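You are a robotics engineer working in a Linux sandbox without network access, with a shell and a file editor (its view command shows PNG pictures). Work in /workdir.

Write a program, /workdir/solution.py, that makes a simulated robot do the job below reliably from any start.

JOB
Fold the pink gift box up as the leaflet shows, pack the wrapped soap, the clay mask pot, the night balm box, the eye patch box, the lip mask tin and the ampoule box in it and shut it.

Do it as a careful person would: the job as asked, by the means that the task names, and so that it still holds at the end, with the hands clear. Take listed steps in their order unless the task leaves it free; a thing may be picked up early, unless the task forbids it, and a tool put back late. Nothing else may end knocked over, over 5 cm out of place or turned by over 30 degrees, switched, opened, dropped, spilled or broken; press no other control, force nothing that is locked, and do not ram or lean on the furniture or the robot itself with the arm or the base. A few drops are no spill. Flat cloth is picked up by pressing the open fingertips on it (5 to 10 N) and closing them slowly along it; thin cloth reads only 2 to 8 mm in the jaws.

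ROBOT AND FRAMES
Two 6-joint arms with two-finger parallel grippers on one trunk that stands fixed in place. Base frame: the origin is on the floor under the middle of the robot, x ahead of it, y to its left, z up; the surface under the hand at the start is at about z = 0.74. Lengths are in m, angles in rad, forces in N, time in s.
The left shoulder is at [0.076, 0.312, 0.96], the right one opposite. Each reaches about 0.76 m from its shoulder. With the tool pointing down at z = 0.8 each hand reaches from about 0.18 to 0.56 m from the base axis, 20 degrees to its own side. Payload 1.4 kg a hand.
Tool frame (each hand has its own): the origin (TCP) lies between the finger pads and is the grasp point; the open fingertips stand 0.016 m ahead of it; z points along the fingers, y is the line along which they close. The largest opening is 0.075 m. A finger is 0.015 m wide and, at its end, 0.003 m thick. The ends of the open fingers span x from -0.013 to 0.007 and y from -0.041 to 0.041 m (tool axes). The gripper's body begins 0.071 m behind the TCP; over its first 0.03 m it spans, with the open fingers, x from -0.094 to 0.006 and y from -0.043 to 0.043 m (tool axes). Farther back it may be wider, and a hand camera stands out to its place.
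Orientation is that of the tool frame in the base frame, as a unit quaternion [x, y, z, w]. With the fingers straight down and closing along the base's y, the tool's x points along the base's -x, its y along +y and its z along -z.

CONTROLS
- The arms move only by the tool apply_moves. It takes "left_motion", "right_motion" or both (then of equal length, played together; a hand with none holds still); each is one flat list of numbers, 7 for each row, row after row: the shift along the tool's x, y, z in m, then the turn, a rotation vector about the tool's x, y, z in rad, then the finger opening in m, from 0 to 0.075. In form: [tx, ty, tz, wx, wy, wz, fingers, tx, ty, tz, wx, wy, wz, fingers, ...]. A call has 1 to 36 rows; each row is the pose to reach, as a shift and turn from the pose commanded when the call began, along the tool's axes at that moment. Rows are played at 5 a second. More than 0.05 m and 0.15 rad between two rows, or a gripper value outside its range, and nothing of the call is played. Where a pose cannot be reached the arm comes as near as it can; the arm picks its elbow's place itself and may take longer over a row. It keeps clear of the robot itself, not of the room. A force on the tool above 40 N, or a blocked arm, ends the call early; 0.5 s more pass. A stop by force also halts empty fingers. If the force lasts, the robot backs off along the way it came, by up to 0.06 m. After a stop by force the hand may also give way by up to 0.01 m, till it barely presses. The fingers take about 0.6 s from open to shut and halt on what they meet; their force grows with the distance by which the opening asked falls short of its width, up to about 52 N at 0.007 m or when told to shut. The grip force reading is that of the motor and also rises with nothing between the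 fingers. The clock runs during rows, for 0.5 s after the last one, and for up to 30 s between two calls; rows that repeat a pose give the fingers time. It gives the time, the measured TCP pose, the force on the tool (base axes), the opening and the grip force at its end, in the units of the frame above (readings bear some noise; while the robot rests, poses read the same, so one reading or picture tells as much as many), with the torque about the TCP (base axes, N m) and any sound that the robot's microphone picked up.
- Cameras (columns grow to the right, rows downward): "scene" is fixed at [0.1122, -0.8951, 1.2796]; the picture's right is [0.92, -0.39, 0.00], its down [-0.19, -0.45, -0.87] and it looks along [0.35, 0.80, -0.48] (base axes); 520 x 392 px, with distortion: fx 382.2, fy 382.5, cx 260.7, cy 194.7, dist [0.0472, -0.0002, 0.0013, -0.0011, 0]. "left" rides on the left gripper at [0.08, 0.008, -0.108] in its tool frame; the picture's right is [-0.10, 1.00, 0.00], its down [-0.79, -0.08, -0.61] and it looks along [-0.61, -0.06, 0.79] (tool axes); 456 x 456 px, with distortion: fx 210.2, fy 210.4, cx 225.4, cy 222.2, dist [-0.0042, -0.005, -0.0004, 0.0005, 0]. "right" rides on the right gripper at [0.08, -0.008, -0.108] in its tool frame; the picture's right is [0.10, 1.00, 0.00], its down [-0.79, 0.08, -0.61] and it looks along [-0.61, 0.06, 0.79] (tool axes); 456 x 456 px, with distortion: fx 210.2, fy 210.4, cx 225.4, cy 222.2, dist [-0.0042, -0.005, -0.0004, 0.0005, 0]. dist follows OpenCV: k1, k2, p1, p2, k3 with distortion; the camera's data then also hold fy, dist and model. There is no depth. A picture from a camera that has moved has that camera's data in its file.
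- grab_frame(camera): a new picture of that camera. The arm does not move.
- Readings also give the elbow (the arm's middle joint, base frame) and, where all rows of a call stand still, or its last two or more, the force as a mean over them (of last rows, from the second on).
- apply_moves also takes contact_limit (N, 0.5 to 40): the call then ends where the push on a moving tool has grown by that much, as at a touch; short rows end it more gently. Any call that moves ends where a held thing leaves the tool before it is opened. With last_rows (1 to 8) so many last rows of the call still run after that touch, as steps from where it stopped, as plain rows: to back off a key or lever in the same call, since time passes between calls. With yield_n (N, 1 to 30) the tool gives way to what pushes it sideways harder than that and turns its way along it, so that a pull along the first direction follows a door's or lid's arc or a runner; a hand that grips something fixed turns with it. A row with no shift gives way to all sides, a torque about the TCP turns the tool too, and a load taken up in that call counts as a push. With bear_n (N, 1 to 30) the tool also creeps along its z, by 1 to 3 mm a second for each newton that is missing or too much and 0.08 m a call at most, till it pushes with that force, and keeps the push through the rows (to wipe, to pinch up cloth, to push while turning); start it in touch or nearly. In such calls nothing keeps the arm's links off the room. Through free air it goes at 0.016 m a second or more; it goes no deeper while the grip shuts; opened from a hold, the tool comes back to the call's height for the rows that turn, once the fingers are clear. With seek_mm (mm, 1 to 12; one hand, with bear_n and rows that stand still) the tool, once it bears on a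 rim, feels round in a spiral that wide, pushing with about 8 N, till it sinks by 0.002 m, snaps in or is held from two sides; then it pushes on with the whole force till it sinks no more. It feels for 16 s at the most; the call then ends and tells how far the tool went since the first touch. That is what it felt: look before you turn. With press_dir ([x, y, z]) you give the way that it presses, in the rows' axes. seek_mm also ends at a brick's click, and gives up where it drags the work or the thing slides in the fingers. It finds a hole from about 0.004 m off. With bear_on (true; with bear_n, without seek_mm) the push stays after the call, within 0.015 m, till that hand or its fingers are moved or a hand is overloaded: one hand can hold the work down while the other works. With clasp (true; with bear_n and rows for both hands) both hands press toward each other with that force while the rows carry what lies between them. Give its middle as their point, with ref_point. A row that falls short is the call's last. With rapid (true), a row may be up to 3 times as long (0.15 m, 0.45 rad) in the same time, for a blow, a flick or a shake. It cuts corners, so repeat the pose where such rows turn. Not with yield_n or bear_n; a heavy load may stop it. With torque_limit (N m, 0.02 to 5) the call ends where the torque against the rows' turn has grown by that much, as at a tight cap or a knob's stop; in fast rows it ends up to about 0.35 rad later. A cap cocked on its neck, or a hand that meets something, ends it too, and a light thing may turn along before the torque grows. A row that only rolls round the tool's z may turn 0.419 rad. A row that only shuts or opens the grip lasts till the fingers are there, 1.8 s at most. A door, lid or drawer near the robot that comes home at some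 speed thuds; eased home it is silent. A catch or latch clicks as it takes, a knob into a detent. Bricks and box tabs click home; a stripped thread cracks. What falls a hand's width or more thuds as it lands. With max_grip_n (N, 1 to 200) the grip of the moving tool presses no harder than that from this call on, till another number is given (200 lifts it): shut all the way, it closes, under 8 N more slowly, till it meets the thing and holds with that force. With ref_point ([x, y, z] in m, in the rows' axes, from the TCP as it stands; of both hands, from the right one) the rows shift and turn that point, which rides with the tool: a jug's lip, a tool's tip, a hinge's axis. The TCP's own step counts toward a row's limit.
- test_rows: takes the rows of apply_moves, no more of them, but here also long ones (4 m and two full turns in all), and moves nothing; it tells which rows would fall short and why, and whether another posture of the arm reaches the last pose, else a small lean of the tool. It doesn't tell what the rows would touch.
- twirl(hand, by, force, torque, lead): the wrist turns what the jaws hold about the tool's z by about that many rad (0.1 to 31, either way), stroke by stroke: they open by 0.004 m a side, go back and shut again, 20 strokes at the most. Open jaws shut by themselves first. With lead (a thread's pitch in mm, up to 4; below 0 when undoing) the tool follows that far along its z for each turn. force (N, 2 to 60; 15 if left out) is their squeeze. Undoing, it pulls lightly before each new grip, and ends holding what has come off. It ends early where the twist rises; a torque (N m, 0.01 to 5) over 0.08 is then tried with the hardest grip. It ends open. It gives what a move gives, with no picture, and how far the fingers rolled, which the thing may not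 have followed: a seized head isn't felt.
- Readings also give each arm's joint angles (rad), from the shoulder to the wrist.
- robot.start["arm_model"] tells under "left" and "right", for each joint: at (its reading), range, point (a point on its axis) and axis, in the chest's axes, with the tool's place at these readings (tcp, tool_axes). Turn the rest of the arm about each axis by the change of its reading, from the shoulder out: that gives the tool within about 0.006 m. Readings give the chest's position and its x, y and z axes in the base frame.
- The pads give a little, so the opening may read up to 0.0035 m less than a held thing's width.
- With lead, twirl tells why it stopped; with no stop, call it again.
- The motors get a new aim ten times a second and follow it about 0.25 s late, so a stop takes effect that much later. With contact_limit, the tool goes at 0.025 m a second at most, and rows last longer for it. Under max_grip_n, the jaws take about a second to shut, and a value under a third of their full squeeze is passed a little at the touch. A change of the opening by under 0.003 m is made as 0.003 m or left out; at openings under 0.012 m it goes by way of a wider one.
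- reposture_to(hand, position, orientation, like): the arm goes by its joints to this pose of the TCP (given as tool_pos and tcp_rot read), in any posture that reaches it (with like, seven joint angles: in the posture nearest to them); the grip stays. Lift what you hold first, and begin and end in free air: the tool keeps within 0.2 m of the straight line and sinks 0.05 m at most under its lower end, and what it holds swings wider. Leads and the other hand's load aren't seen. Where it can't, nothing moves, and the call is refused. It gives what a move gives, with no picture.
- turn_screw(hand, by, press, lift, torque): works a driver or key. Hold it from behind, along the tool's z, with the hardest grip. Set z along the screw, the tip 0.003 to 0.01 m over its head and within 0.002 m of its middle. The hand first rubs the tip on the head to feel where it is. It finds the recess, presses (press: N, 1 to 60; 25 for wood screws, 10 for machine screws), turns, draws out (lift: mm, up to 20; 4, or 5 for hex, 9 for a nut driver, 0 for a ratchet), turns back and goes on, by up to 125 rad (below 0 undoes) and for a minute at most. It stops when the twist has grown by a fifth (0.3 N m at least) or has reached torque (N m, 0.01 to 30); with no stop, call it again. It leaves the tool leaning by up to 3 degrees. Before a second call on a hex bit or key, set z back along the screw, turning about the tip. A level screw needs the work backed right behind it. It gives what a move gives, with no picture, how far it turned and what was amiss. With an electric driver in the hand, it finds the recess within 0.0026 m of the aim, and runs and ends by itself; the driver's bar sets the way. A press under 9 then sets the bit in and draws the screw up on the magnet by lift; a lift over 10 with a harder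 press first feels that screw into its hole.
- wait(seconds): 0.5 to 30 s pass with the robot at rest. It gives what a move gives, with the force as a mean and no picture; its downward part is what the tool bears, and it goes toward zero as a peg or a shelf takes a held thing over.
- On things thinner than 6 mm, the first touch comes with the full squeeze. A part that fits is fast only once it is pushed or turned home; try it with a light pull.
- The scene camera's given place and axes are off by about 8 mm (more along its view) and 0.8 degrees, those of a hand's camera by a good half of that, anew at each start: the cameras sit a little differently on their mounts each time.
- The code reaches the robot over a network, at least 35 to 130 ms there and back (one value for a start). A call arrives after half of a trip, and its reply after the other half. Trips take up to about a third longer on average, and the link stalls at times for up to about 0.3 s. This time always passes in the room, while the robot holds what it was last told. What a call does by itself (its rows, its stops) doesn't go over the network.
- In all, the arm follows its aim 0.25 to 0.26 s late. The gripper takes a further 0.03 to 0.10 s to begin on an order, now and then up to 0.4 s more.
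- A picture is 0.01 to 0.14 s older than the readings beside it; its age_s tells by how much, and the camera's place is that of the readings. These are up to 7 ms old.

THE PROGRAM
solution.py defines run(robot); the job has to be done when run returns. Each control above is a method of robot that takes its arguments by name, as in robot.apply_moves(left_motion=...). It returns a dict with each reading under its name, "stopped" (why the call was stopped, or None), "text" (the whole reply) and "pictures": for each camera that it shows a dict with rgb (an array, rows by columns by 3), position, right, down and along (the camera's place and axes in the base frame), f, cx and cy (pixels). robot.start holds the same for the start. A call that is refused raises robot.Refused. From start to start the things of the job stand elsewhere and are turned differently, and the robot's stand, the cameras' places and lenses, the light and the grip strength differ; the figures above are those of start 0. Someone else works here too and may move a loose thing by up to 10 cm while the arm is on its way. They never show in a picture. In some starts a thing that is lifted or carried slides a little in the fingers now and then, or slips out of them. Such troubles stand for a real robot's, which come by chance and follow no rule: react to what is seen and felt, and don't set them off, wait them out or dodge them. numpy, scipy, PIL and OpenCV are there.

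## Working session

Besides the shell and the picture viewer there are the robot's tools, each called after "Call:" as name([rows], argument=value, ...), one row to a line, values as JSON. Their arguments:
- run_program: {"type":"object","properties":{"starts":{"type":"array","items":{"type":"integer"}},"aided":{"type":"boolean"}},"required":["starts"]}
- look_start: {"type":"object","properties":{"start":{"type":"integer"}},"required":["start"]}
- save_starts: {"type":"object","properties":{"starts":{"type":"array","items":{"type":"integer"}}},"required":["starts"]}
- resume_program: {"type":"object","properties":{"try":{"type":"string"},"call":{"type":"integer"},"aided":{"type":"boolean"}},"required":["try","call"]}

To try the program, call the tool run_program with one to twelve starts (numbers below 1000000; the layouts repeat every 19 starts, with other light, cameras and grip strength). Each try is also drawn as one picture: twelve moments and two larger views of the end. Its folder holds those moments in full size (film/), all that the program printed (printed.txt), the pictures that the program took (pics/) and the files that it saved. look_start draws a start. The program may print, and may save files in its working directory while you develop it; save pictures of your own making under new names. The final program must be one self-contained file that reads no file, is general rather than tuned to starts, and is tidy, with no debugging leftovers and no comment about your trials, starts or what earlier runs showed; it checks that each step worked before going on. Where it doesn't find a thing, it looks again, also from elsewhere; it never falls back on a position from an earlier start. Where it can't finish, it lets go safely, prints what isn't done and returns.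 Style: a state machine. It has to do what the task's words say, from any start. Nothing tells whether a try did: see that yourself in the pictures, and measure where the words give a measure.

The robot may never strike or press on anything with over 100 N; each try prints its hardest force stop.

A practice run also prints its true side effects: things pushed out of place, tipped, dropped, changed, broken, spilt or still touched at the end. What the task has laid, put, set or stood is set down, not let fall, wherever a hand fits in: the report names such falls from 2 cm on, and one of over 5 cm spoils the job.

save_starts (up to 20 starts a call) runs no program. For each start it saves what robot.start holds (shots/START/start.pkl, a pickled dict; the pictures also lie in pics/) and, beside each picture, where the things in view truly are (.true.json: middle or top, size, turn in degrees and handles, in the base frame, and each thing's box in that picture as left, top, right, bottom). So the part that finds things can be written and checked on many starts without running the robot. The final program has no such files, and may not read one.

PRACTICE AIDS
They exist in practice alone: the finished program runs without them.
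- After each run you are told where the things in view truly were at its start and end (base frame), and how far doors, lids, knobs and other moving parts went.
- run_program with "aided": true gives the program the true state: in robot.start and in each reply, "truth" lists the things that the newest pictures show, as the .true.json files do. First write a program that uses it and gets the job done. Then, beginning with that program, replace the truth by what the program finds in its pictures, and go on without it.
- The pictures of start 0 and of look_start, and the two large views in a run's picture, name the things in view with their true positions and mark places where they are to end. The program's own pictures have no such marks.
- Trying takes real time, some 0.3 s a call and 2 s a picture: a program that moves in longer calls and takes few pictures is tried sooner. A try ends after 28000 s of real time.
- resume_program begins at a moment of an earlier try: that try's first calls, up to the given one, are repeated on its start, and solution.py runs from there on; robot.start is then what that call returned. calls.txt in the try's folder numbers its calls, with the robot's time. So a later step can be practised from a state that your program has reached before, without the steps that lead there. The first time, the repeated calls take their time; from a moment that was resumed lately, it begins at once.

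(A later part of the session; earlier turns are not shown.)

```bash
cd /workdir; ls; wc -l dev/p*.py; cat dev/y.sh; cat /tmp/e.py; ls /tmp/*.py
```

```text
__pycache__
bak_070
bak_077
bak_078
dev
dev_bak1
pics
runs
shots
solution.py
start0
states
v
   171 dev/p1_core.py
   143 dev/p2_box.py
   265 dev/p3_see.py
   186 dev/p4_know.py
   326 dev/p5_arm.py
   100 dev/p5_room.py
   376 dev/p6_rig.py
   320 dev/p7_fold.py
   430 dev/p8_wall.py
   341 dev/p9_pack.py
   121 dev/p9z_job.py
  2779 total
#!/bin/bash
# usage: y.sh < experiment  (all tidy parts + harness + main(rig))
cd /workdir; cat dev/p[1-9]*_*.py dev/x_dev.py - > solution.py; python3 -m py_compile solution.py
MAXT=2300
MAXFAIL=4
_close=Shut.close
def _bad_close(S,arm,nudge,gape,lag):
    if os.getcwd().split('_')[-1] in('start21','start31') and not hasattr(D,'sab'):
        D.sab=1; say('SABOTAGE')
        for g in (20,10,0,-5): arm.move(S.astride(g-lag),step=0.004,hold=1)
        arm.move(S.astride(0,0.07),S.astride(55,0.07),step=0.015)
    else: _close(S,arm,nudge,gape,lag)
Shut.close=_bad_close
/tmp/a.py
/tmp/ag.py
/tmp/b.py
/tmp/dry.py
/tmp/dryp.py
/tmp/e.py
/tmp/ed1.py
/tmp/ed2.py
/tmp/fit.py
/tmp/fit2.py
/tmp/fit3.py
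/tmp/g.py
/tmp/hoist.py
/tmp/it1.py
/tmp/it2.py
/tmp/it3.py
/tmp/it4.py
/tmp/it5.py
/tmp/it6.py
/tmp/mk.py
/tmp/o.py
/tmp/o2.py
/tmp/p9_old.py
/tmp/pe.py
/tmp/pe2.py
/tmp/room.py
/tmp/room2.py
/tmp/shut.py
/tmp/t.py
/tmp/v1.py
```

```bash
cd /workdir; cat dev/p9_pack.py
```

```text
# ---------------------------------------------------------------- packing

PINCH = np.array([-0.001, 0.0, 0.009])  # where the pads hold a thing, tool frame
CARRY = 0.075                           # height at which things are carried
FLOOR = TABLE + 0.0025                  # things stand about that high, on table, card or tray
INSIDE = np.array([0.087, 0.065])       # half of the floor that the lid's wings and flap leave free
WOODS = (0.12, -0.33), (0.27, -0.43)    # tints of the table and the tray
CARDS = (0.38, 0.03), (0.48, 0.06)      # of the card, in the light and in the shade
GREY = (-0.06, -0.09)
GOODS = (("lip mask tin", (42, 42, 18), (0.95, 0.08), (0, 32)),     # size, tint, place in the box
         ("eye patch box", (56, 44, 20), (-0.32, 0.45), (55, -29)),
         ("clay mask pot", (46, 46, 22), GREY, (-56, 33)),
         ("wrapped soap", (60, 42, 22), (0.21, -1.05), (-55, -30)),
         ("night balm box", (46, 46, 22), (0.28, 0.45), (56, 33)),
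         ("ampoule box", (60, 34, 18), (-0.45, -0.45), (0, -30)))


class Item:
    """A thing to pack. Its poses are those of the middle of its bottom."""

    def __init__(self, rig, name, size, tint, slot):
        self.rig, self.name, self.size, self.tint = rig, name, np.array(size) / 1000, tint
        self.slot, self.is_round = np.array(slot) / 1000, name.endswith(("tin", "pot"))
        self.period = 15 if self.is_round else 90 if size[0] == size[1] else 180    # of its looks
        self.spot = self.seat = None        # where it was last seen: outside, or in the box
        self.first = None                   # where it was first seen
        self.lost, self.packed, self.misses = True, False, 0
        corners = np.array([[1, 1, 0], [-1, 1, 0], [-1, -1, 0], [1, -1, 0]])
        ring = ([heading(a) for a in range(0, 360, 12)] if self.is_round
                else np.linspace(corners, np.roll(corners, 1, 0), 10).reshape(-1, 3))
        self.rim = (np.array(ring) / 2 + UP) * self.size
        self.skin = np.vstack([self.rim, self.rim * [1, 1, 0]])

    @property
    def place(self):
        return self.spot if self.seat is None else self.rig.place @ self.seat

    @place.setter
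    def place(self, T):
        seat = inverse(self.rig.place) @ T
        self.spot, self.seat = (None, seat) if (np.abs(seat[:2, 3]) < INSIDE).all() else (T, None)
        self.lost, self.first = False, T if self.first is None else self.first

    def votes(self, view):
        """For each pixel, from 1 where it has this thing's tint to -1 where it has another. Grey
        may be the gloss on any of them, and card is expected only about the box."""
        def off(*tints):
            return np.min([np.hypot(*np.moveaxis(view.tint - np.float32(tint), -1, 0))
                           for tint in tints], 0)
        rival = off(*WOODS, *[tint for _, _, tint, _ in GOODS if tint not in (self.tint, GREY)])
        bare = copy.copy(view)
        bare.free = np.full(rival.shape, not self.lost, np.uint8)
        for polygon in np.split(self.rig.box.corners(), CORNER_SPLITS):
            bare.hide(polygon, 12)
        rival = np.where(bare.free, rival, np.minimum(rival, off(*CARDS)))
        return np.clip((rival - off(self.tint)) / 0.12 + 0.3, -1, 1) * view.free

    def patch(self, view, votes):
        """The point of the table where a patch of its tint and of about its size is."""
        flat = view.read(votes + 1, view.project(GRID + self.size[2] * UP)) - 1
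        _, labels, stats, _ = cv2.connectedComponentsWithStats(opened(flat > 0.2, 2))
        flat[stats[labels, cv2.CC_STAT_AREA] > 5 * self.size[0] * self.size[1] / CELL ** 2] = -1
        score, room = 2 * cv2.blur(flat, (7, 7)) - cv2.blur(flat, (17, 17)), self.rig.room
        score -= 9 * ((room.inside < 0.015) | (room.leaflet < 0.04 * self.is_round))
        if not self.lost:
            score -= 10 * np.maximum(np.linalg.norm(GRID - self.place[:3, 3], axis=-1) - 0.11, 0)
        return GRID[np.unravel_index(np.argmax(score), score.shape)]

    def sight(self, view):
        """Where a picture shows it, or None. Its outline holds all of its tint, and its top has
        that tint more surely than its sides, which may be dark."""
        votes = self.votes(view)
        tinted, other, first = np.maximum(votes, 0), np.minimum(votes, 0), self.patch(view, votes)
        sides = 0.15 if self.is_round else 0.33
        whole, top = tinted + sides * other, (1 - 2 * sides) * other

        def outline(state, points):
            pixels = view.project(carry(places(*state), points + FLOOR * UP))
            return cv2.convexHull(np.int32(8 * np.clip(pixels, -200, 700)))

        def within(state, points, image):
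            mask = cv2.fillConvexPoly(np.zeros(image.shape, np.uint8), outline(state, points), 1,
                                      shift=3)
            return cv2.mean(image, mask)[0] * cv2.countNonZero(mask)

        def merit(state):
            return within(state, self.skin, whole) + within(state, self.rim, top)

        def climb(state, steps, moves):
            for step in steps:
                for _ in range(8):
                    state, before = max(state + step * np.vstack([0 * state, moves, -moves]),
                                        key=merit), state
                    if (state == before).all():
                        break
            return state
        moves = np.diag([1, 1, 30 * (not self.is_round)])
        yaw = 0.0 if self.lost else math.atan2(*self.place[1::-1, 0])
        turns = sorted(np.radians(np.arange(-72, 91, 18)), key=abs)[:self.period // 18 or 1]
        state = max((climb(np.r_[first[:2], yaw + by], (0.005, 0.002), moves[:2]) for by in turns),
                    key=merit)
        state = climb(state, (0.002, 0.001, 0.0005), moves)
        shown = within(state, self.rim, view.free)
        ring, foreign = (np.diff([within(state, self.skin * [grown, grown, 1], image)
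                                  for grown in (1.15, 1.7)])[0] for image in (view.free, -other))
        if (shown > 0.65 * cv2.contourArea(outline(state, self.rim)) / 64 + 10
                and merit(state) > 0.45 * shown and foreign > 0.8 * max(ring, 0.8 * shown)):
            return places(*state) @ pose(p=FLOOR * UP)
        return None

    def notice(self, view, sought):
        """Keep where a hand's picture shows it, from near by and from above; tell if it does.
        A lost thing is taken for seen only about a point where things are sought."""
        T = None if self.lost and sought is None else self.sight(view)
        if T is None:
            return False
        way = view.pose[:3, 3] - T[:3, 3]
        if unit(way)[2] < 0.47 or (np.linalg.norm(T[:3, 3] - sought) > 0.17 if self.lost
                                   else np.linalg.norm(way) > 0.32):
            return False
        if not self.packed or apart(T, self.place)[0] < 0.03:
            self.place = T
        return True

    def grips(self):
        """The ways to take it from above; far off, the hand leans and takes its near end. Grips
        of one kind hold it alike."""
        found = []
        for degrees in range(0, 360, min(self.period, 90)):
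            for pitch, near in ((0, 0), (10, 0), (20, 0), (30, 0), (37, 0), (40, 0.01), (43, 0.014)):
                if not (near and self.is_round):
                    width = self.size[int(degrees % 180 == 0)]
                    T = tool_at(near * heading(degrees) + (0.013 + 0.0001 * pitch) * UP,
                                upright(degrees, pitch), PINCH)
                    over = shifted(T, (CARRY - 0.005) * UP + 0.0005 * pitch * heading(degrees))
                    cost = (0.05 * pitch + 0.15 * max(pitch - 20, 0) * (1 + self.is_round)
                            + 50 * (width - self.size[1]))
                    found += [Way(arm, [T, over], cost, width=width,
                                  kind=(arm, pitch, degrees % self.period))
                              for arm in self.rig.arms.values()]
        return found

    def best_seat(self, points):
        """Where it is to stand in the box: near its own place, clear of the walls and of some
        points of other things, or else on top of them."""
        u, v = np.meshgrid(np.arange(-0.07, 0.071, 0.002), np.arange(-0.046, 0.047, 0.002))
        middles, half = np.c_[u.ravel(), v.ravel()], self.size[1::-1] / 2
        off = np.abs(points[:, :2] - middles[:, None])
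        gaps = np.linalg.norm(off, axis=-1) - half[0] if self.is_round else (off - half).max(-1)
        gap = np.minimum(gaps.min(1, initial=1), (INSIDE - half - np.abs(middles)).min(1) + 0.003)
        cost = np.linalg.norm(middles - self.slot, axis=1) + 3 * np.maximum(0.007 - gap, 0)
        best = np.argmin(cost + (gap < 0.002))
        return pose(turn(UP, math.pi / 2), [*middles[best], FLOOR] if gap[best] >= 0.002
                    else [*self.slot, FLOOR + 0.022])


def crowding(grip, T, points, play):
    """What speaks against a grip on a thing at some place, with points of other things round it."""
    poses = [blend(*(T @ grip.poses), t) for t in (0.0, 0.25, 0.5, 1.0)]
    near = [touches(poses, min(grip.width + play, OPEN), points, margin)
            for margin in (0.0, 0.003, 0.006)]
    return np.inf if near[0] else 2.0 * near[1] + 1.0 * near[2]


class Packer:
    """Brings the goods into the box."""

    def __init__(self, rig):
        self.rig, self.items = rig, [Item(rig, *details) for details in GOODS]

    def behold(self, arm, item, sought=None):
        """Look at the things from where a hand is, and tell whether one of them is seen."""
        view = self.rig.view(arm.hand)
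        return {each: each.notice(view, sought) for each in self.items}[item]

    def search(self, item):
        """Look for a thing where it was, where the scene camera shows it and the other lost
        ones, and all round."""
        rig = self.rig
        rig.withdraw()
        scene = rig.view("scene")
        guesses = {each: each.sight(scene) for each in self.items if each.lost}
        crowd = [T[:3, 3] for T in [*guesses.values(), *self.first_places] if T is not None]
        middle = np.median(crowd or [rig.place[:3, 3]], 0)
        likely = [T[:3, 3] for T in (item.place, guesses[item]) if T is not None]
        likely.insert(len(likely) if self.first_places else 0, middle)
        table = GRID[::28, ::28][(rig.room.inside > 0.03)[::28, ::28]]
        table = table[np.argsort(np.linalg.norm(table - middle, axis=1))]
        for point in [*likely, *table[table[:, 0] < 0.72][:10]]:
            arm = rig.left if point[1] > -0.15 else rig.right
            point = np.r_[point[:2] + rig.dice.normal(0, 0.01, 2), TABLE]
            rig.face(arm, point, arm.goal)
            if self.behold(arm, item, point):
                return
        raise Trouble(f"the {item.name} isn't in sight")

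    @property
    def first_places(self):
        return [each.first for each in self.items if each.first is not None]

    def rims(self, item):
        """Points of the box and of all things but one."""
        return np.vstack([self.rig.box.rims()] + [carry(each.place, each.skin) for each in self.items
                                                  if each is not item and not each.lost])

    def plan(self, item):
        """A grip to take a thing with, and one to put it in the box at the origin, with the box
        standing within its reach. It gives None where there is no such pair."""
        rig, grips, rims, takes = self.rig, item.grips(), self.rims(item), {}
        for grip in grips:
            if grip.reached(item.place[None], 0.0)[0]:
                takes[grip] = (grip.price(item.place) + crowding(grip, item.place, rims, 0.016)
                               + 2 * (not grip.reached(item.place[None], 0.008)[0])
                               + rig.dice.uniform(0, 1.5 * item.misses))
        takes = {grip: takes[grip] for grip in sorted(takes, key=takes.get) if takes[grip] < np.inf}
        if not takes:
            return None
        spots = self.spots(rims)
        spots = spots[np.any([grip.reached(spots, 0.008) for grip in takes], 0)]
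        direct = {grip.kind: takes[grip] - min(takes.values()) for grip in reversed(takes)}
        relayed = {grip.kind: 6.0 for grip in grips if grip.reached(spots, 0.012).any()}
        rims = carry(inverse(rig.place), rims)
        seat = item.best_seat(rims[(np.abs(rims[:, :2]) < INSIDE).all(1) & (rims[:, 2] < FLOOR + 0.025)])
        puts = [Way(grip.arm, seat @ grip.poses, kind=grip.kind, width=grip.width, seat=seat,
                    cost=grip.cost + crowding(grip, seat, rims, 0.004) + rig.dice.uniform(0, item.misses)
                    + min(kinds.get(grip.kind, np.inf) for kinds in (direct, relayed)))
                for grip in grips]
        before = rig.place
        team = rig.station([put for put in puts if put.cost < np.inf])
        if not team or apart(before, rig.place)[0] > 0:
            return None
        put = team[0]
        if put.kind in direct:
            return next(grip for grip in takes if grip.kind == put.kind), put
        later = np.any([grip.reached(spots, 0.012) for grip in grips if grip.kind == put.kind], 0)
        return self.layover(item, takes, spots[later])

    def spots(self, rims):
        """Poses for laying a thing over: on the table, or where another one has been taken from."""
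        firsts = np.array(self.first_places)[:, :3, 3]
        table = self.rig.room.spots()
        table = table[(cdist(table, firsts).min(1) > 0.12) & (cdist(table, rims[::3]).min(1) > 0.07)]
        free = np.vstack([table, firsts[cdist(firsts, rims).min(1) > 0.045]])
        T = places(free[:, :1], free[:, 1:2], np.radians(np.arange(0, 360, 20)))
        T[..., 2, 3] = free[:, 2:]
        return T.reshape(-1, 4, 4)

    def layover(self, item, takes, spots):
        """A grip, and the nearest of some spots where it can leave a thing."""
        rims = self.rims(item)
        spots = spots[np.argsort(np.linalg.norm(spots[:, :3, 3] - item.place[:3, 3], axis=1))]
        for grip in takes:
            for T in spots[grip.reached(spots, 0.008)][:200]:
                if crowding(grip, T, rims, 0.026) == 0:
                    return grip, Way(grip.arm, T @ grip.poses, width=grip.width, seat=None, spot=T)
        return None

    def take(self, item, grip):
        """Lift a thing, after looking at it from over it and from close by. It gives the hand's
        poses there, or None if the thing has to be approached anew."""
        arm, opening, seen = grip.arm, min(grip.width + 0.022, OPEN), False
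        self.rig.reach(arm, item.place @ grip.poses[1], opening)
        for height in (0.4, 0.0):
            before = item.place
            seen |= self.behold(arm, item)
            shift, angle = apart(before, item.place)
            if shift > 0.025 or angle > 0.35 or not (seen or height):
                item.lost, item.misses = not seen, item.misses + 1
                return arm.move(before @ grip.poses[1])
            T, over = item.place @ grip.poses
            arm.move(blend(T, over, height), step=0.012 + 0.03 * height, hold=1)
            arm.settle(0.0015 if height else 0.004)
        arm.move(width=0, hold=2, max_grip_n=10)
        if abs(arm.get("gripper_width") - grip.width + 0.001) > 0.005:
            item.misses += 1
            arm.move(width=opening, hold=2, max_grip_n=200)
            return arm.move(over)
        arm.laden = True
        arm.move(blend(T, over, 0.3), over, step=0.02)
        return T, over

    @staticmethod
    def set_down(arm, T, over, width):
        arm.move(blend(T, over, 0.4), step=0.025, hold=1)
        arm.settle()
        arm.move(T, step=0.012, hold=1)
        if arm.tool()[2, 3] > T[2, 3] + 0.012:
            raise Trouble("something is in the way of setting down")
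        arm.laden = False
        arm.move(width=width + 0.005, hold=2, max_grip_n=200)
        arm.move(blend(T, over, 0.3), over, step=0.02)

    def deliver(self, item, put):
        rig, arm = self.rig, put.arm
        rig.reach(arm, put.poses[1] if put.seat is None else rig.place @ put.poses[1], 0.0)
        if put.seat is None:
            self.set_down(arm, *put.poses, put.width)
            item.place = put.spot
        else:
            rig.glance(arm)
            self.set_down(arm, *rig.place @ put.poses, put.width)
            item.place, item.packed = rig.place @ put.seat, True
        self.behold(arm, item)

    def fetch(self, item, grip, put):
        """Carry a thing; if that fails, it is put back."""
        rig, arm, origin = self.rig, grip.arm, None
        try:
            origin = self.take(item, grip)
            if origin:
                self.deliver(item, put)
        except Trouble as trouble:
            item.misses += 1
            if origin and arm.laden and not isinstance(trouble, Slip):
                rig.reach(arm, origin[1], 0.0)
                self.set_down(arm, *origin, grip.width)
            item.lost = not item.packed
            raise

    def step(self):
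        """Do the next thing; it tells when all is packed."""
        waiting = [item for item in self.items if not item.packed]
        for item in sorted(waiting, key=lambda item: (not item.lost, item.seat is None, item.misses // 3)):
            if item.lost:
                return self.search(item)
            before = self.rig.place
            plan = self.plan(item)
            if plan:
                return self.fetch(item, *plan)
            if apart(before, self.rig.place)[0] > 0:
                return False
            if item.seat is not None:
                item.packed = True
                return False
        for item in waiting:
            item.lost, item.misses = True, item.misses + 1
        if waiting:
            raise Trouble(f"the {waiting[0].name} can't be brought to the box")
        return True
```

```bash
cd /workdir; cat dev/p5_arm.py dev/p9z_job.py
```

```text
# ---------------------------------------------------------------- the arms

STIFFNESS = np.array([180.0, 330.0, 160.0, 20.0, 10.0, 10.0])      # of the joints, N m per rad
FLEX = 0.00012                          # m per N that the links give, unseen by the motors
ELBOW_RANGE = (0.6, 2.78)
AT_REST = np.diag(np.repeat([0.002, 0.01], 3) ** 2)     # covariance of a free hand about its command
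SLAB = 0.21                             # low down, the hands keep ahead of the robot's base plate
BULK = np.array([[0.08, 0.0, -0.108], [-0.04, 0.05, -0.085], [-0.04, -0.05, -0.085],
                 [-0.09, 0.0, -0.085], [-0.04, 0.0, -0.17]])        # camera, palm and wrist
RADII = np.array([50, 50, 54, 40, 40, 50, 35, 45, 22, 22, 40, 40, 35]) / 1000   # of an arm's balls
LIMBS = ([0, 2], [2, 5], [5, 6, 7], [6, 7, 12], [6, 10, 11])        # the balls that hang together
AROUND = np.array([unit(way) for way in itertools.product((-1, 0, 1), repeat=3) if any(way)])


def arms_apart(first, second):
    """The least gap between one arm's balls at some poses and the other's at some others.
    Axes of the second before that of its poses are kept."""
    between = cdist(second.reshape(-1, 3), first.reshape(-1, 3)) - np.tile(RADII, len(first))
    return (between.min(1).reshape(second.shape[:-1]) - RADII).min((-2, -1))


def touches(poses, width, points, margin):
    """Whether a hand at any of some poses comes that near to any of some points."""
    poses = np.reshape(poses, (-1, 4, 4))
    x, y, z = np.moveaxis((points - poses[:, None, :3, 3]) @ poses[:, :3, :3], -1, 0)
    back, aside = TIP[2] - z, np.abs(y) - width / 2
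    finger = ((back > -margin) & (x < 0.007 + margin) & (x > -0.004 - 0.9 * back - 1.3 * margin)
              & (x > -0.06 - margin) & (aside > -margin)
              & (aside < np.interp(back, [0, 0.03, 0.066], [0.003, 0.006, 0.021]) + margin))
    palm = ((np.abs(back - 0.11) < 0.03 + margin) & (np.abs(x + 0.04) < 0.055 + margin)
            & (np.abs(y) < 0.052 + margin))
    camera = np.hypot(np.hypot(x - np.clip(x, 0, 0.08), y), back - 0.124) < 0.035 + margin
    wrist = (back > 0.11) & (np.hypot(x + 0.035, y) < 0.042 + margin)
    return bool((finger | palm | camera | wrist).any())


def lever(point):
    """Takes a twist about the origin to the same twist about a point."""
    return np.block([[np.eye(3), np.cross(point, np.eye(3))], [np.zeros((3, 3)), np.eye(3)]])


def rows_through(stops, step, turn_step):
    """Poses with finger openings, in short steps from the first of some stops through the rest."""
    rows = []
    for (before, opening), (after, width) in itertools.pairwise(stops):
        count = max(1, math.ceil(max(np.array(apart(before, after)) / [step, turn_step])))
        rows += [(blend(before, after, t), opening + t * (width - opening))
                 for t in np.arange(1, count + 1) / count]
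    return rows


class Trouble(Exception):
    """A step can't be done as it was planned."""


class Halt(Trouble):
    """The robot didn't play a move to its end."""


class Slip(Halt):
    """What the fingers held has left them."""


class Arm:
    """Moves one hand along true tool poses."""

    def __init__(self, rig, hand):
        self.rig, self.hand = rig, hand
        self.kin = Kinematics(rig.robot.start, hand)
        self.aim = self.kin.home            # commanded pose, as the motors see it
        self.drift = np.zeros((6, 6))       # covariance of the robot's own command about the aim
        self.width = OPEN                   # commanded opening
        self.goal = self.kin.home           # true pose that was last asked for
        self.trim = np.zeros(3)             # makes up for the joints' friction and sag
        self.mounts = []                    # fits of how the camera sits on the hand
        self.laden = False                  # whether it carries one of the goods

    def get(self, name):
        return self.rig.reading[f"{self.hand}_{name}"]

    def joints(self):
        return np.array(self.get("joint angles"))[Kinematics.JOINTS]

    def read_pose(self):
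        return pose(Rotation.from_quat(self.get("tcp_rot")).as_matrix(), self.get("tool_pos"))

    def error(self, q):
        """Twist from the pose that the motors tell to the true one."""
        return self.rig.estimate.arm_error(self.hand, self.kin.jacobian(q))

    def tool(self):
        T = self.read_pose()
        return twisted(T, self.error(self.joints()), T[:3, 3])

    def view(self, picture):
        """A picture of this hand's camera, placed as well as the fingers in it tell."""
        tool, width = self.read_pose(), self.get("gripper_width")
        if len(self.mounts) < 16:
            self.mounts.append(fit_mount(picture, tool, width))
        best = sorted(self.mounts, key=lambda fit: -fit[1])[:len(self.mounts) // 2 + 1]
        view = View(picture, self.hand)
        seat = inverse(tool) @ view.pose
        view.pose = view.given = tool @ twisted(seat, np.median([twist for twist, _ in best], 0),
                                                seat[:3, 3])
        view.pivot, view.gain = tool[:3, 3], Estimate.arm_gain(self.kin.jacobian(self.joints()))
        hide_fingers(view, tool, width)
        view.hide(carry(tool, [[0.007, y, z] for y in (-0.2, 0.2) for z in (-0.055, -0.13)]), 4)
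        return view

    def hide(self, view):
        """Leave the arm out of a picture from elsewhere."""
        hide_fingers(view, self.tool(), self.get("gripper_width"))
        hulls = self.kin.balls(self.tool())[:, None] + 0.9 * RADII[:, None, None] * AROUND
        for limb in LIMBS:
            view.hide(hulls[limb].reshape(-1, 3), 1)

    def reaches(self, poses, spare=0.0):
        """Whether the arm can take a pose, or each of an array of them, with room to spare."""
        poses, error = np.asarray(poses), self.rig.estimate.mean[ERRORS[self.hand]]
        q = self.kin.solve(poses - pose(p=error[6:]) + np.eye(4)) - error[:6]
        low, high = self.kin.range.T
        bulk = poses[..., :3, :3] @ BULK.T + poses[..., :3, 3:]
        clear = (bulk[..., 0, :] > SLAB + spare) | (bulk[..., 2, :] > TABLE + 0.17)
        if self.rig.room:
            clear &= self.rig.room.spares(bulk.swapaxes(-1, -2))
        return ((np.minimum(q - low, high - q).min(-1) > 0.08 + 5 * spare) & clear.all(-1)
                & (q[..., 2] > ELBOW_RANGE[0] + 16 * spare) & (q[..., 2] < ELBOW_RANGE[1] - 6 * spare)
                & (bulk[..., 2, :].min(-1) > TABLE + 0.035) & (poses[..., 0, 3] > SLAB - 0.03))

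    def effort(self, poses):
        """How far the joints have to go to each pose."""
        return np.abs((self.kin.solve(poses) - self.joints()) * [2, 2, 2, 1, 1, 0.5]).sum(-1)

    def pressing(self, T, point, force):
        """The pose to ask for so that the tool stands at T while a force acts on it at a point."""
        q = self.kin.solve(T)
        give = self.kin.jacobian(q).T @ np.r_[force, np.cross(point - T[:3, 3], force)] / STIFFNESS
        return self.kin.forward(q - give) @ inverse(self.kin.forward(q)) @ T

    def touch(self, T, force=7.0):
        """Come down to about a pose, till the fingers stand on what is there."""
        self.move(shifted(T, 0.011 * UP), step=0.022, hold=1)
        self.settle()
        free = self.get("force")[2]
        for depth in np.arange(-0.001, 0.012, 0.002):
            self.move(shifted(T, -depth * UP), step=0.006)
            if self.get("force")[2] - free > force:
                break

    def feel(self, point, height):
        """A point of the hand stands on something that high: learn from it how the arm is off."""
        T, gain = self.tool(), Estimate.arm_gain(self.kin.jacobian(self.joints()))
        point = carry(T, point)
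        miss = height - point[2] - FLEX * (self.get("force")[2] - 2)
        if abs(miss) < 0.008:
            slopes = gain[2] + np.cross(point - T[:3, 3], UP) @ gain[3:]
            self.rig.estimate.learn(self.hand, slopes, miss, 0.001)
            self.goal = self.tool() @ inverse(T) @ self.goal

    def bear(self, T, point, force):
        """Come down to about a pose, and press with that force on a point under the fingers."""
        self.touch(T, 5.0)
        sunk = (self.tool()[2, 3] - T[2, 3]) * UP
        self.move(self.pressing(shifted(T, sunk), point + sunk, force * UP), step=0.005, hold=1)
        for _ in range(3):
            if self.keep(None, force):
                break
            self.move(hold=1)

    def keep(self, T, force):
        """While pressing down, trim the aim towards that force and towards the place of a pose.
        It tells whether the force was right already."""
        softness = (self.kin.jacobian(self.joints())[2] ** 2 / STIFFNESS).sum() + FLEX
        missing = force + 2 - self.get("force")[2]          # the joints' friction reads as 2 N
        self.trim = self.trim - UP * np.clip(0.4 * missing * softness, -0.003, 0.003)
        if T is not None:
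            miss = (T[:3, 3] - self.tool()[:3, 3]) * [1, 1, 0]
            self.trim = self.trim + np.clip(0.7 * miss, -0.008, 0.008)
        return abs(missing) < 4.5

    def move(self, *path, width=None, step=0.04, turn_step=0.13, hold=0, **options):
        """Go through poses, each given alone or with a finger opening."""
        self.width = self.width if width is None else width
        stops = [(self.aim, self.width)]
        for item in path or [self.goal]:
            self.goal, self.width = item if isinstance(item, tuple) else (item, self.width)
            stops.append((self.motor_pose(self.goal), self.width))
        rows = rows_through(stops, step, turn_step) + stops[-1:] * hold
        while rows:
            rows = self.play(rows[:36], options) + rows[36:]

    def motor_pose(self, T):
        return twisted(T, np.r_[self.trim, 0, 0, 0] - self.error(self.kin.solve(T)), T[:3, 3])

    def motion(self, rows):
        back, flat = inverse(self.aim), []
        for T, width in rows:
            D = back @ T
            flat += [*D[:3, 3], *rot_log(D[:3, :3]), min(max(width, 0.0), OPEN)]
        return {self.hand + "_motion": [float(x) for x in flat]}

    def play(self, rows, options):
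        """It gives the rows that are still to be played. The robot also stops where a panel gives
        way under the fingers, and that is no reason to give up."""
        self.rig.call("apply_moves", **self.motion(rows), **options)
        self.aim, other = rows[-1][0], self.other
        stopped = self.rig.reading["stopped"] or ""
        if "left the tool" in stopped and not self.laden:
            self.restart()
            other.restart()
            other.move()
            rest = rows[int(re.search(r"\d+", stopped)[0]) - 1:] or rows[-1:]
            return rows_through([(self.aim, rest[0][1]), rest[0]], 0.02, 0.13) + rest[1:]
        if stopped or "out of reach" in self.rig.reading["text"]:
            for arm in (self, other) if stopped else [self]:
                arm.resume()
            kind = Slip if "left the tool" in stopped else Halt
            raise kind(f"the {self.hand} hand was stopped: {stopped or 'out of reach'}")
        return []

    def restart(self):
        """After a stop the robot's command is roughly where the hand has got to."""
        self.aim = self.read_pose()
        spread = lever(-self.aim[:3, 3])
        self.drift = 30 * spread @ AT_REST @ spread.T

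    def resume(self):
        """Go on from where the hand has stopped."""
        self.restart()
        self.goal, self.trim = self.tool(), np.zeros(3)

    def align(self):
        """At rest in free air, the hand shows where the robot's command is."""
        here, H = self.read_pose(), lever(self.aim[:3, 3])
        miss = np.r_[(here - self.aim)[:3, 3], rot_log(here[:3, :3] @ self.aim[:3, :3].T)]
        weight = np.linalg.inv(H @ self.drift @ H.T + AT_REST)
        if miss @ weight @ miss > 40:
            return self.restart()
        gain = self.drift @ H.T @ weight
        self.aim = twisted(self.aim, H @ gain @ miss, self.aim[:3, 3])
        self.drift = self.drift - gain @ H @ self.drift

    def settle(self, within=0.0015):
        """In free air, take out what the tool is off its goal."""
        for _ in range(2):
            miss = self.goal[:3, 3] - self.tool()[:3, 3]
            if np.linalg.norm(miss) > 0.02:
                goal = self.goal
                self.resume()
                self.move(goal, hold=1)
            elif np.linalg.norm(miss) > within:
                self.trim = self.trim + 0.8 * miss
                self.move(hold=1)

    def route(self, T, since=None):
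        """The way to a pose by the joints, no lower than its lower end where that can be."""
        since = self.goal if since is None else since
        start, end = self.kin.solve([since, T])
        lowest, path = min(since[2, 3], T[2, 3]), []
        for t in np.linspace(0, 1, int(np.abs(end - start).max() / 0.11) + 2)[1:]:
            between = self.kin.forward(start + t * (end - start))
            raised = shifted(between, UP * max(0.0, lowest - between[2, 3]))
            path.append(raised if self.reaches(raised) else between)
        return path

    def travel(self, T, width=None):
        self.trim = np.zeros(3)
        self.move(*self.route(T), width=width, step=0.048, turn_step=0.145, hold=1)
        for _ in range(2):
            if apart(self.tool(), T)[0] > 0.015:
                self.move(hold=3)
        self.align()

    @property
    def berth(self):
        """Where the hand waits, over its own base."""
        side = np.sign(self.kin.base[1])
        return tool_at([0.26, 0.38 * side, TABLE + 0.2], axes(-UP, [-1.0, 0.0, 0.0]))

    def lift_off(self):
        """Stop pressing down, without dragging what is under the fingers."""
        here = self.tool()
        self.trim = np.zeros(3)
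        self.move(shifted(here, 0.003 * UP), shifted(here, 0.015 * UP), step=0.008)

    def lifted(self, T, height):
        """A pose straight over another, or over it and in where the arm is too short, with the tip
        at least that high."""
        way = max(TABLE + height - carry(T, TIP)[2], 0.0) * UP
        inward = unit((self.kin.base - T[:3, 3]) * [1, 1, 0])
        poses = [shifted(T, way + k * inward) for k in np.arange(0, 0.1, 0.01)]
        good = self.reaches(poses)
        return poses[int(np.argmax(good))] if way.any() and good.any() else T

    def rise(self, height):
        T = self.lifted(self.goal, height)
        if T is not self.goal:
            self.move(T)

    @property
    def other(self):
        return self.rig.right if self is self.rig.left else self.rig.left

    def gap(self, poses):
        """How near the arm comes to the other one at some poses."""
        return arms_apart(self.kin.balls(poses), self.other.kin.balls([self.other.goal]))

    def free_to(self, T):
        """Whether the hand can rise and go to a pose without coming near the other arm."""
        over = self.lifted(self.goal, 0.1)
        return self.gap([over] + self.route(T, over)) > min(0.012, self.gap([self.goal]) - 0.002)

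    def back_out(self):
        """Take a short step that the robot allows: up, back along the fingers, and away from the
        other arm."""
        low = carry(self.goal, TIP)[2] < TABLE + 0.1
        wanted = unit(1.5 * UP - self.goal[:3, 2] if low else (self.berth - self.goal)[:3, 3] + 0.01 * UP)
        ways = np.vstack([wanted, AROUND[AROUND[:, 2] > -0.1 * (not low) - 0.01]])
        poses = np.array([shifted(self.goal, 0.035 * way) for way in ways])
        merit = ways @ wanted + self.reaches(poses) + [40 * min(self.gap([T]), 0.02) for T in poses]
        for T in poses[np.argsort(-merit)]:
            rows = self.motion([(self.motor_pose(T), self.width)])
            if "fall short" not in self.rig.call("test_rows", **rows)["text"]:
                return self.move(T, step=0.02)


# ---------------------------------------------------------------- the job

SIDES = ("near", "far")
EARS = [f"{side} {end} ear" for end in ("front", "back") for side in SIDES]


class Job:
    """The state machine. Each state judges by what was last seen whether its part is done. If it
    is, it names the next state; if not, it makes one stroke, whose outcome is looked at."""

    STATES = (("find the box", "survey", 4),        # its part, its method, its turns at most
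              ("raise the sides", "sides", 30),
              ("fold the ears in", "ears", 24),
              ("fold the front wall over", "front_wall", 30),
              ("fold the lid's wings and flap", "lid_tabs", 40),
              ("raise the back wall", "back_wall", 5),
              ("pack the goods", "pack", 45),
              ("shut the lid", "shut", 6))

    def __init__(self, robot):
        self.rig = Rig(robot)
        self.packer = Packer(self.rig)
        self.waiting, self.turns = list(self.STATES), 0

    def run(self):
        while self.waiting and self.turns <= self.waiting[0][2]:
            self.take_turn()
        self.rig.let_go()
        left = ", ".join(part for part, _, _ in self.waiting)
        print(f"Not done: {left}." if left else "The box is packed and shut.")

    def take_turn(self):
        part, state, _ = self.waiting[0]
        try:
            self.rig.review()
            if getattr(self, state)():
                self.waiting, self.turns = self.waiting[1:], 0
                return
        except Exception as trouble:
            print(f"{part}: {trouble}")
            self.rig.let_go()
            if self.rig.room and not self.rig.unseen:
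                self.rig.unseen = self.rig.right, Stroke()
        self.turns += 1

    def angle(self, name):
        return raised(self.rig.box, name)

    def lifted(self, name, least, stroke):
        """Whether a panel's edge is high enough for a stroke, which needs more once it has failed."""
        return self.angle(name) > least + 3 * min(self.rig.tries[stroke.__name__, name], 3)

    @staticmethod
    def need(made):
        if not made:
            raise Trouble("there is no room for the next stroke")

    def survey(self):
        rig = self.rig
        for hand in HANDS:                  # the fingers show how each camera sits
            rig.view(hand)
        view = rig.view("scene")
        if not rig.estimate.find(view):
            raise Trouble("the box isn't in sight")
        rig.estimate.update([view])
        rig.look(rig.right)
        view.correct(rig.estimate.mean[ERRORS["scene"]])
        rig.room = Room(view, rig.box)
        rig.look(rig.left, (0.0, 0.12))
        return True

    def sides(self):
        for name in SIDES:
            if self.angle(name) < 78:
                return self.need(scoop_side(self.rig, name) if self.lifted(name, 11, Scoop)
                                 else claw_up(self.rig, name))
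        return True

    def ears(self):
        for name in EARS:
            if self.angle(name) < 68:
                return self.need(fork_ear(self.rig, name))
            if "back" in name and self.angle(name) < 87:
                return self.need(squeeze_ear(self.rig, name))
        return True

    def front_wall(self):
        wall, bend = self.angle("front"), self.angle("inner")
        if wall > 80 and (bend > 165 or latched(self.rig)):
            for name in ("top", "inner"):
                self.rig.estimate.assume(name, math.pi / 2, 0.03)
            return True
        return self.need(tuck_front(self.rig) if wall > 20 and bend > 50
                         else lift_front(self.rig) if bend > 70
                         else scoop_inner(self.rig) if self.lifted("inner", 11, Scoop)
                         else claw_up(self.rig, "inner"))

    def lid_tabs(self):
        for name, least, lasts in (("near wing", 87, (136, 126, 116)),
                                   ("far wing", 87, (136, 126, 116)), ("flap", 43, (108, 98))):
            angle = self.angle(name)
            if angle < least:
                return self.need(clamp_down(self.rig, name) if angle > 55
                                 else self.lifted(name, 17, Pinch) and swing_up(self.rig, name, *lasts)
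                                 or claw_up(self.rig, name))
        return True

    def back_wall(self):
        return self.angle("back") + self.angle("lid") > 12 or self.need(hoist_back(self.rig))

    def pack(self):
        return self.packer.step()

    def shut(self):
        return self.angle("back") + self.angle("lid") > 172 or self.need(shut_lid(self.rig))


def run(robot):
    Job(robot).run()
```

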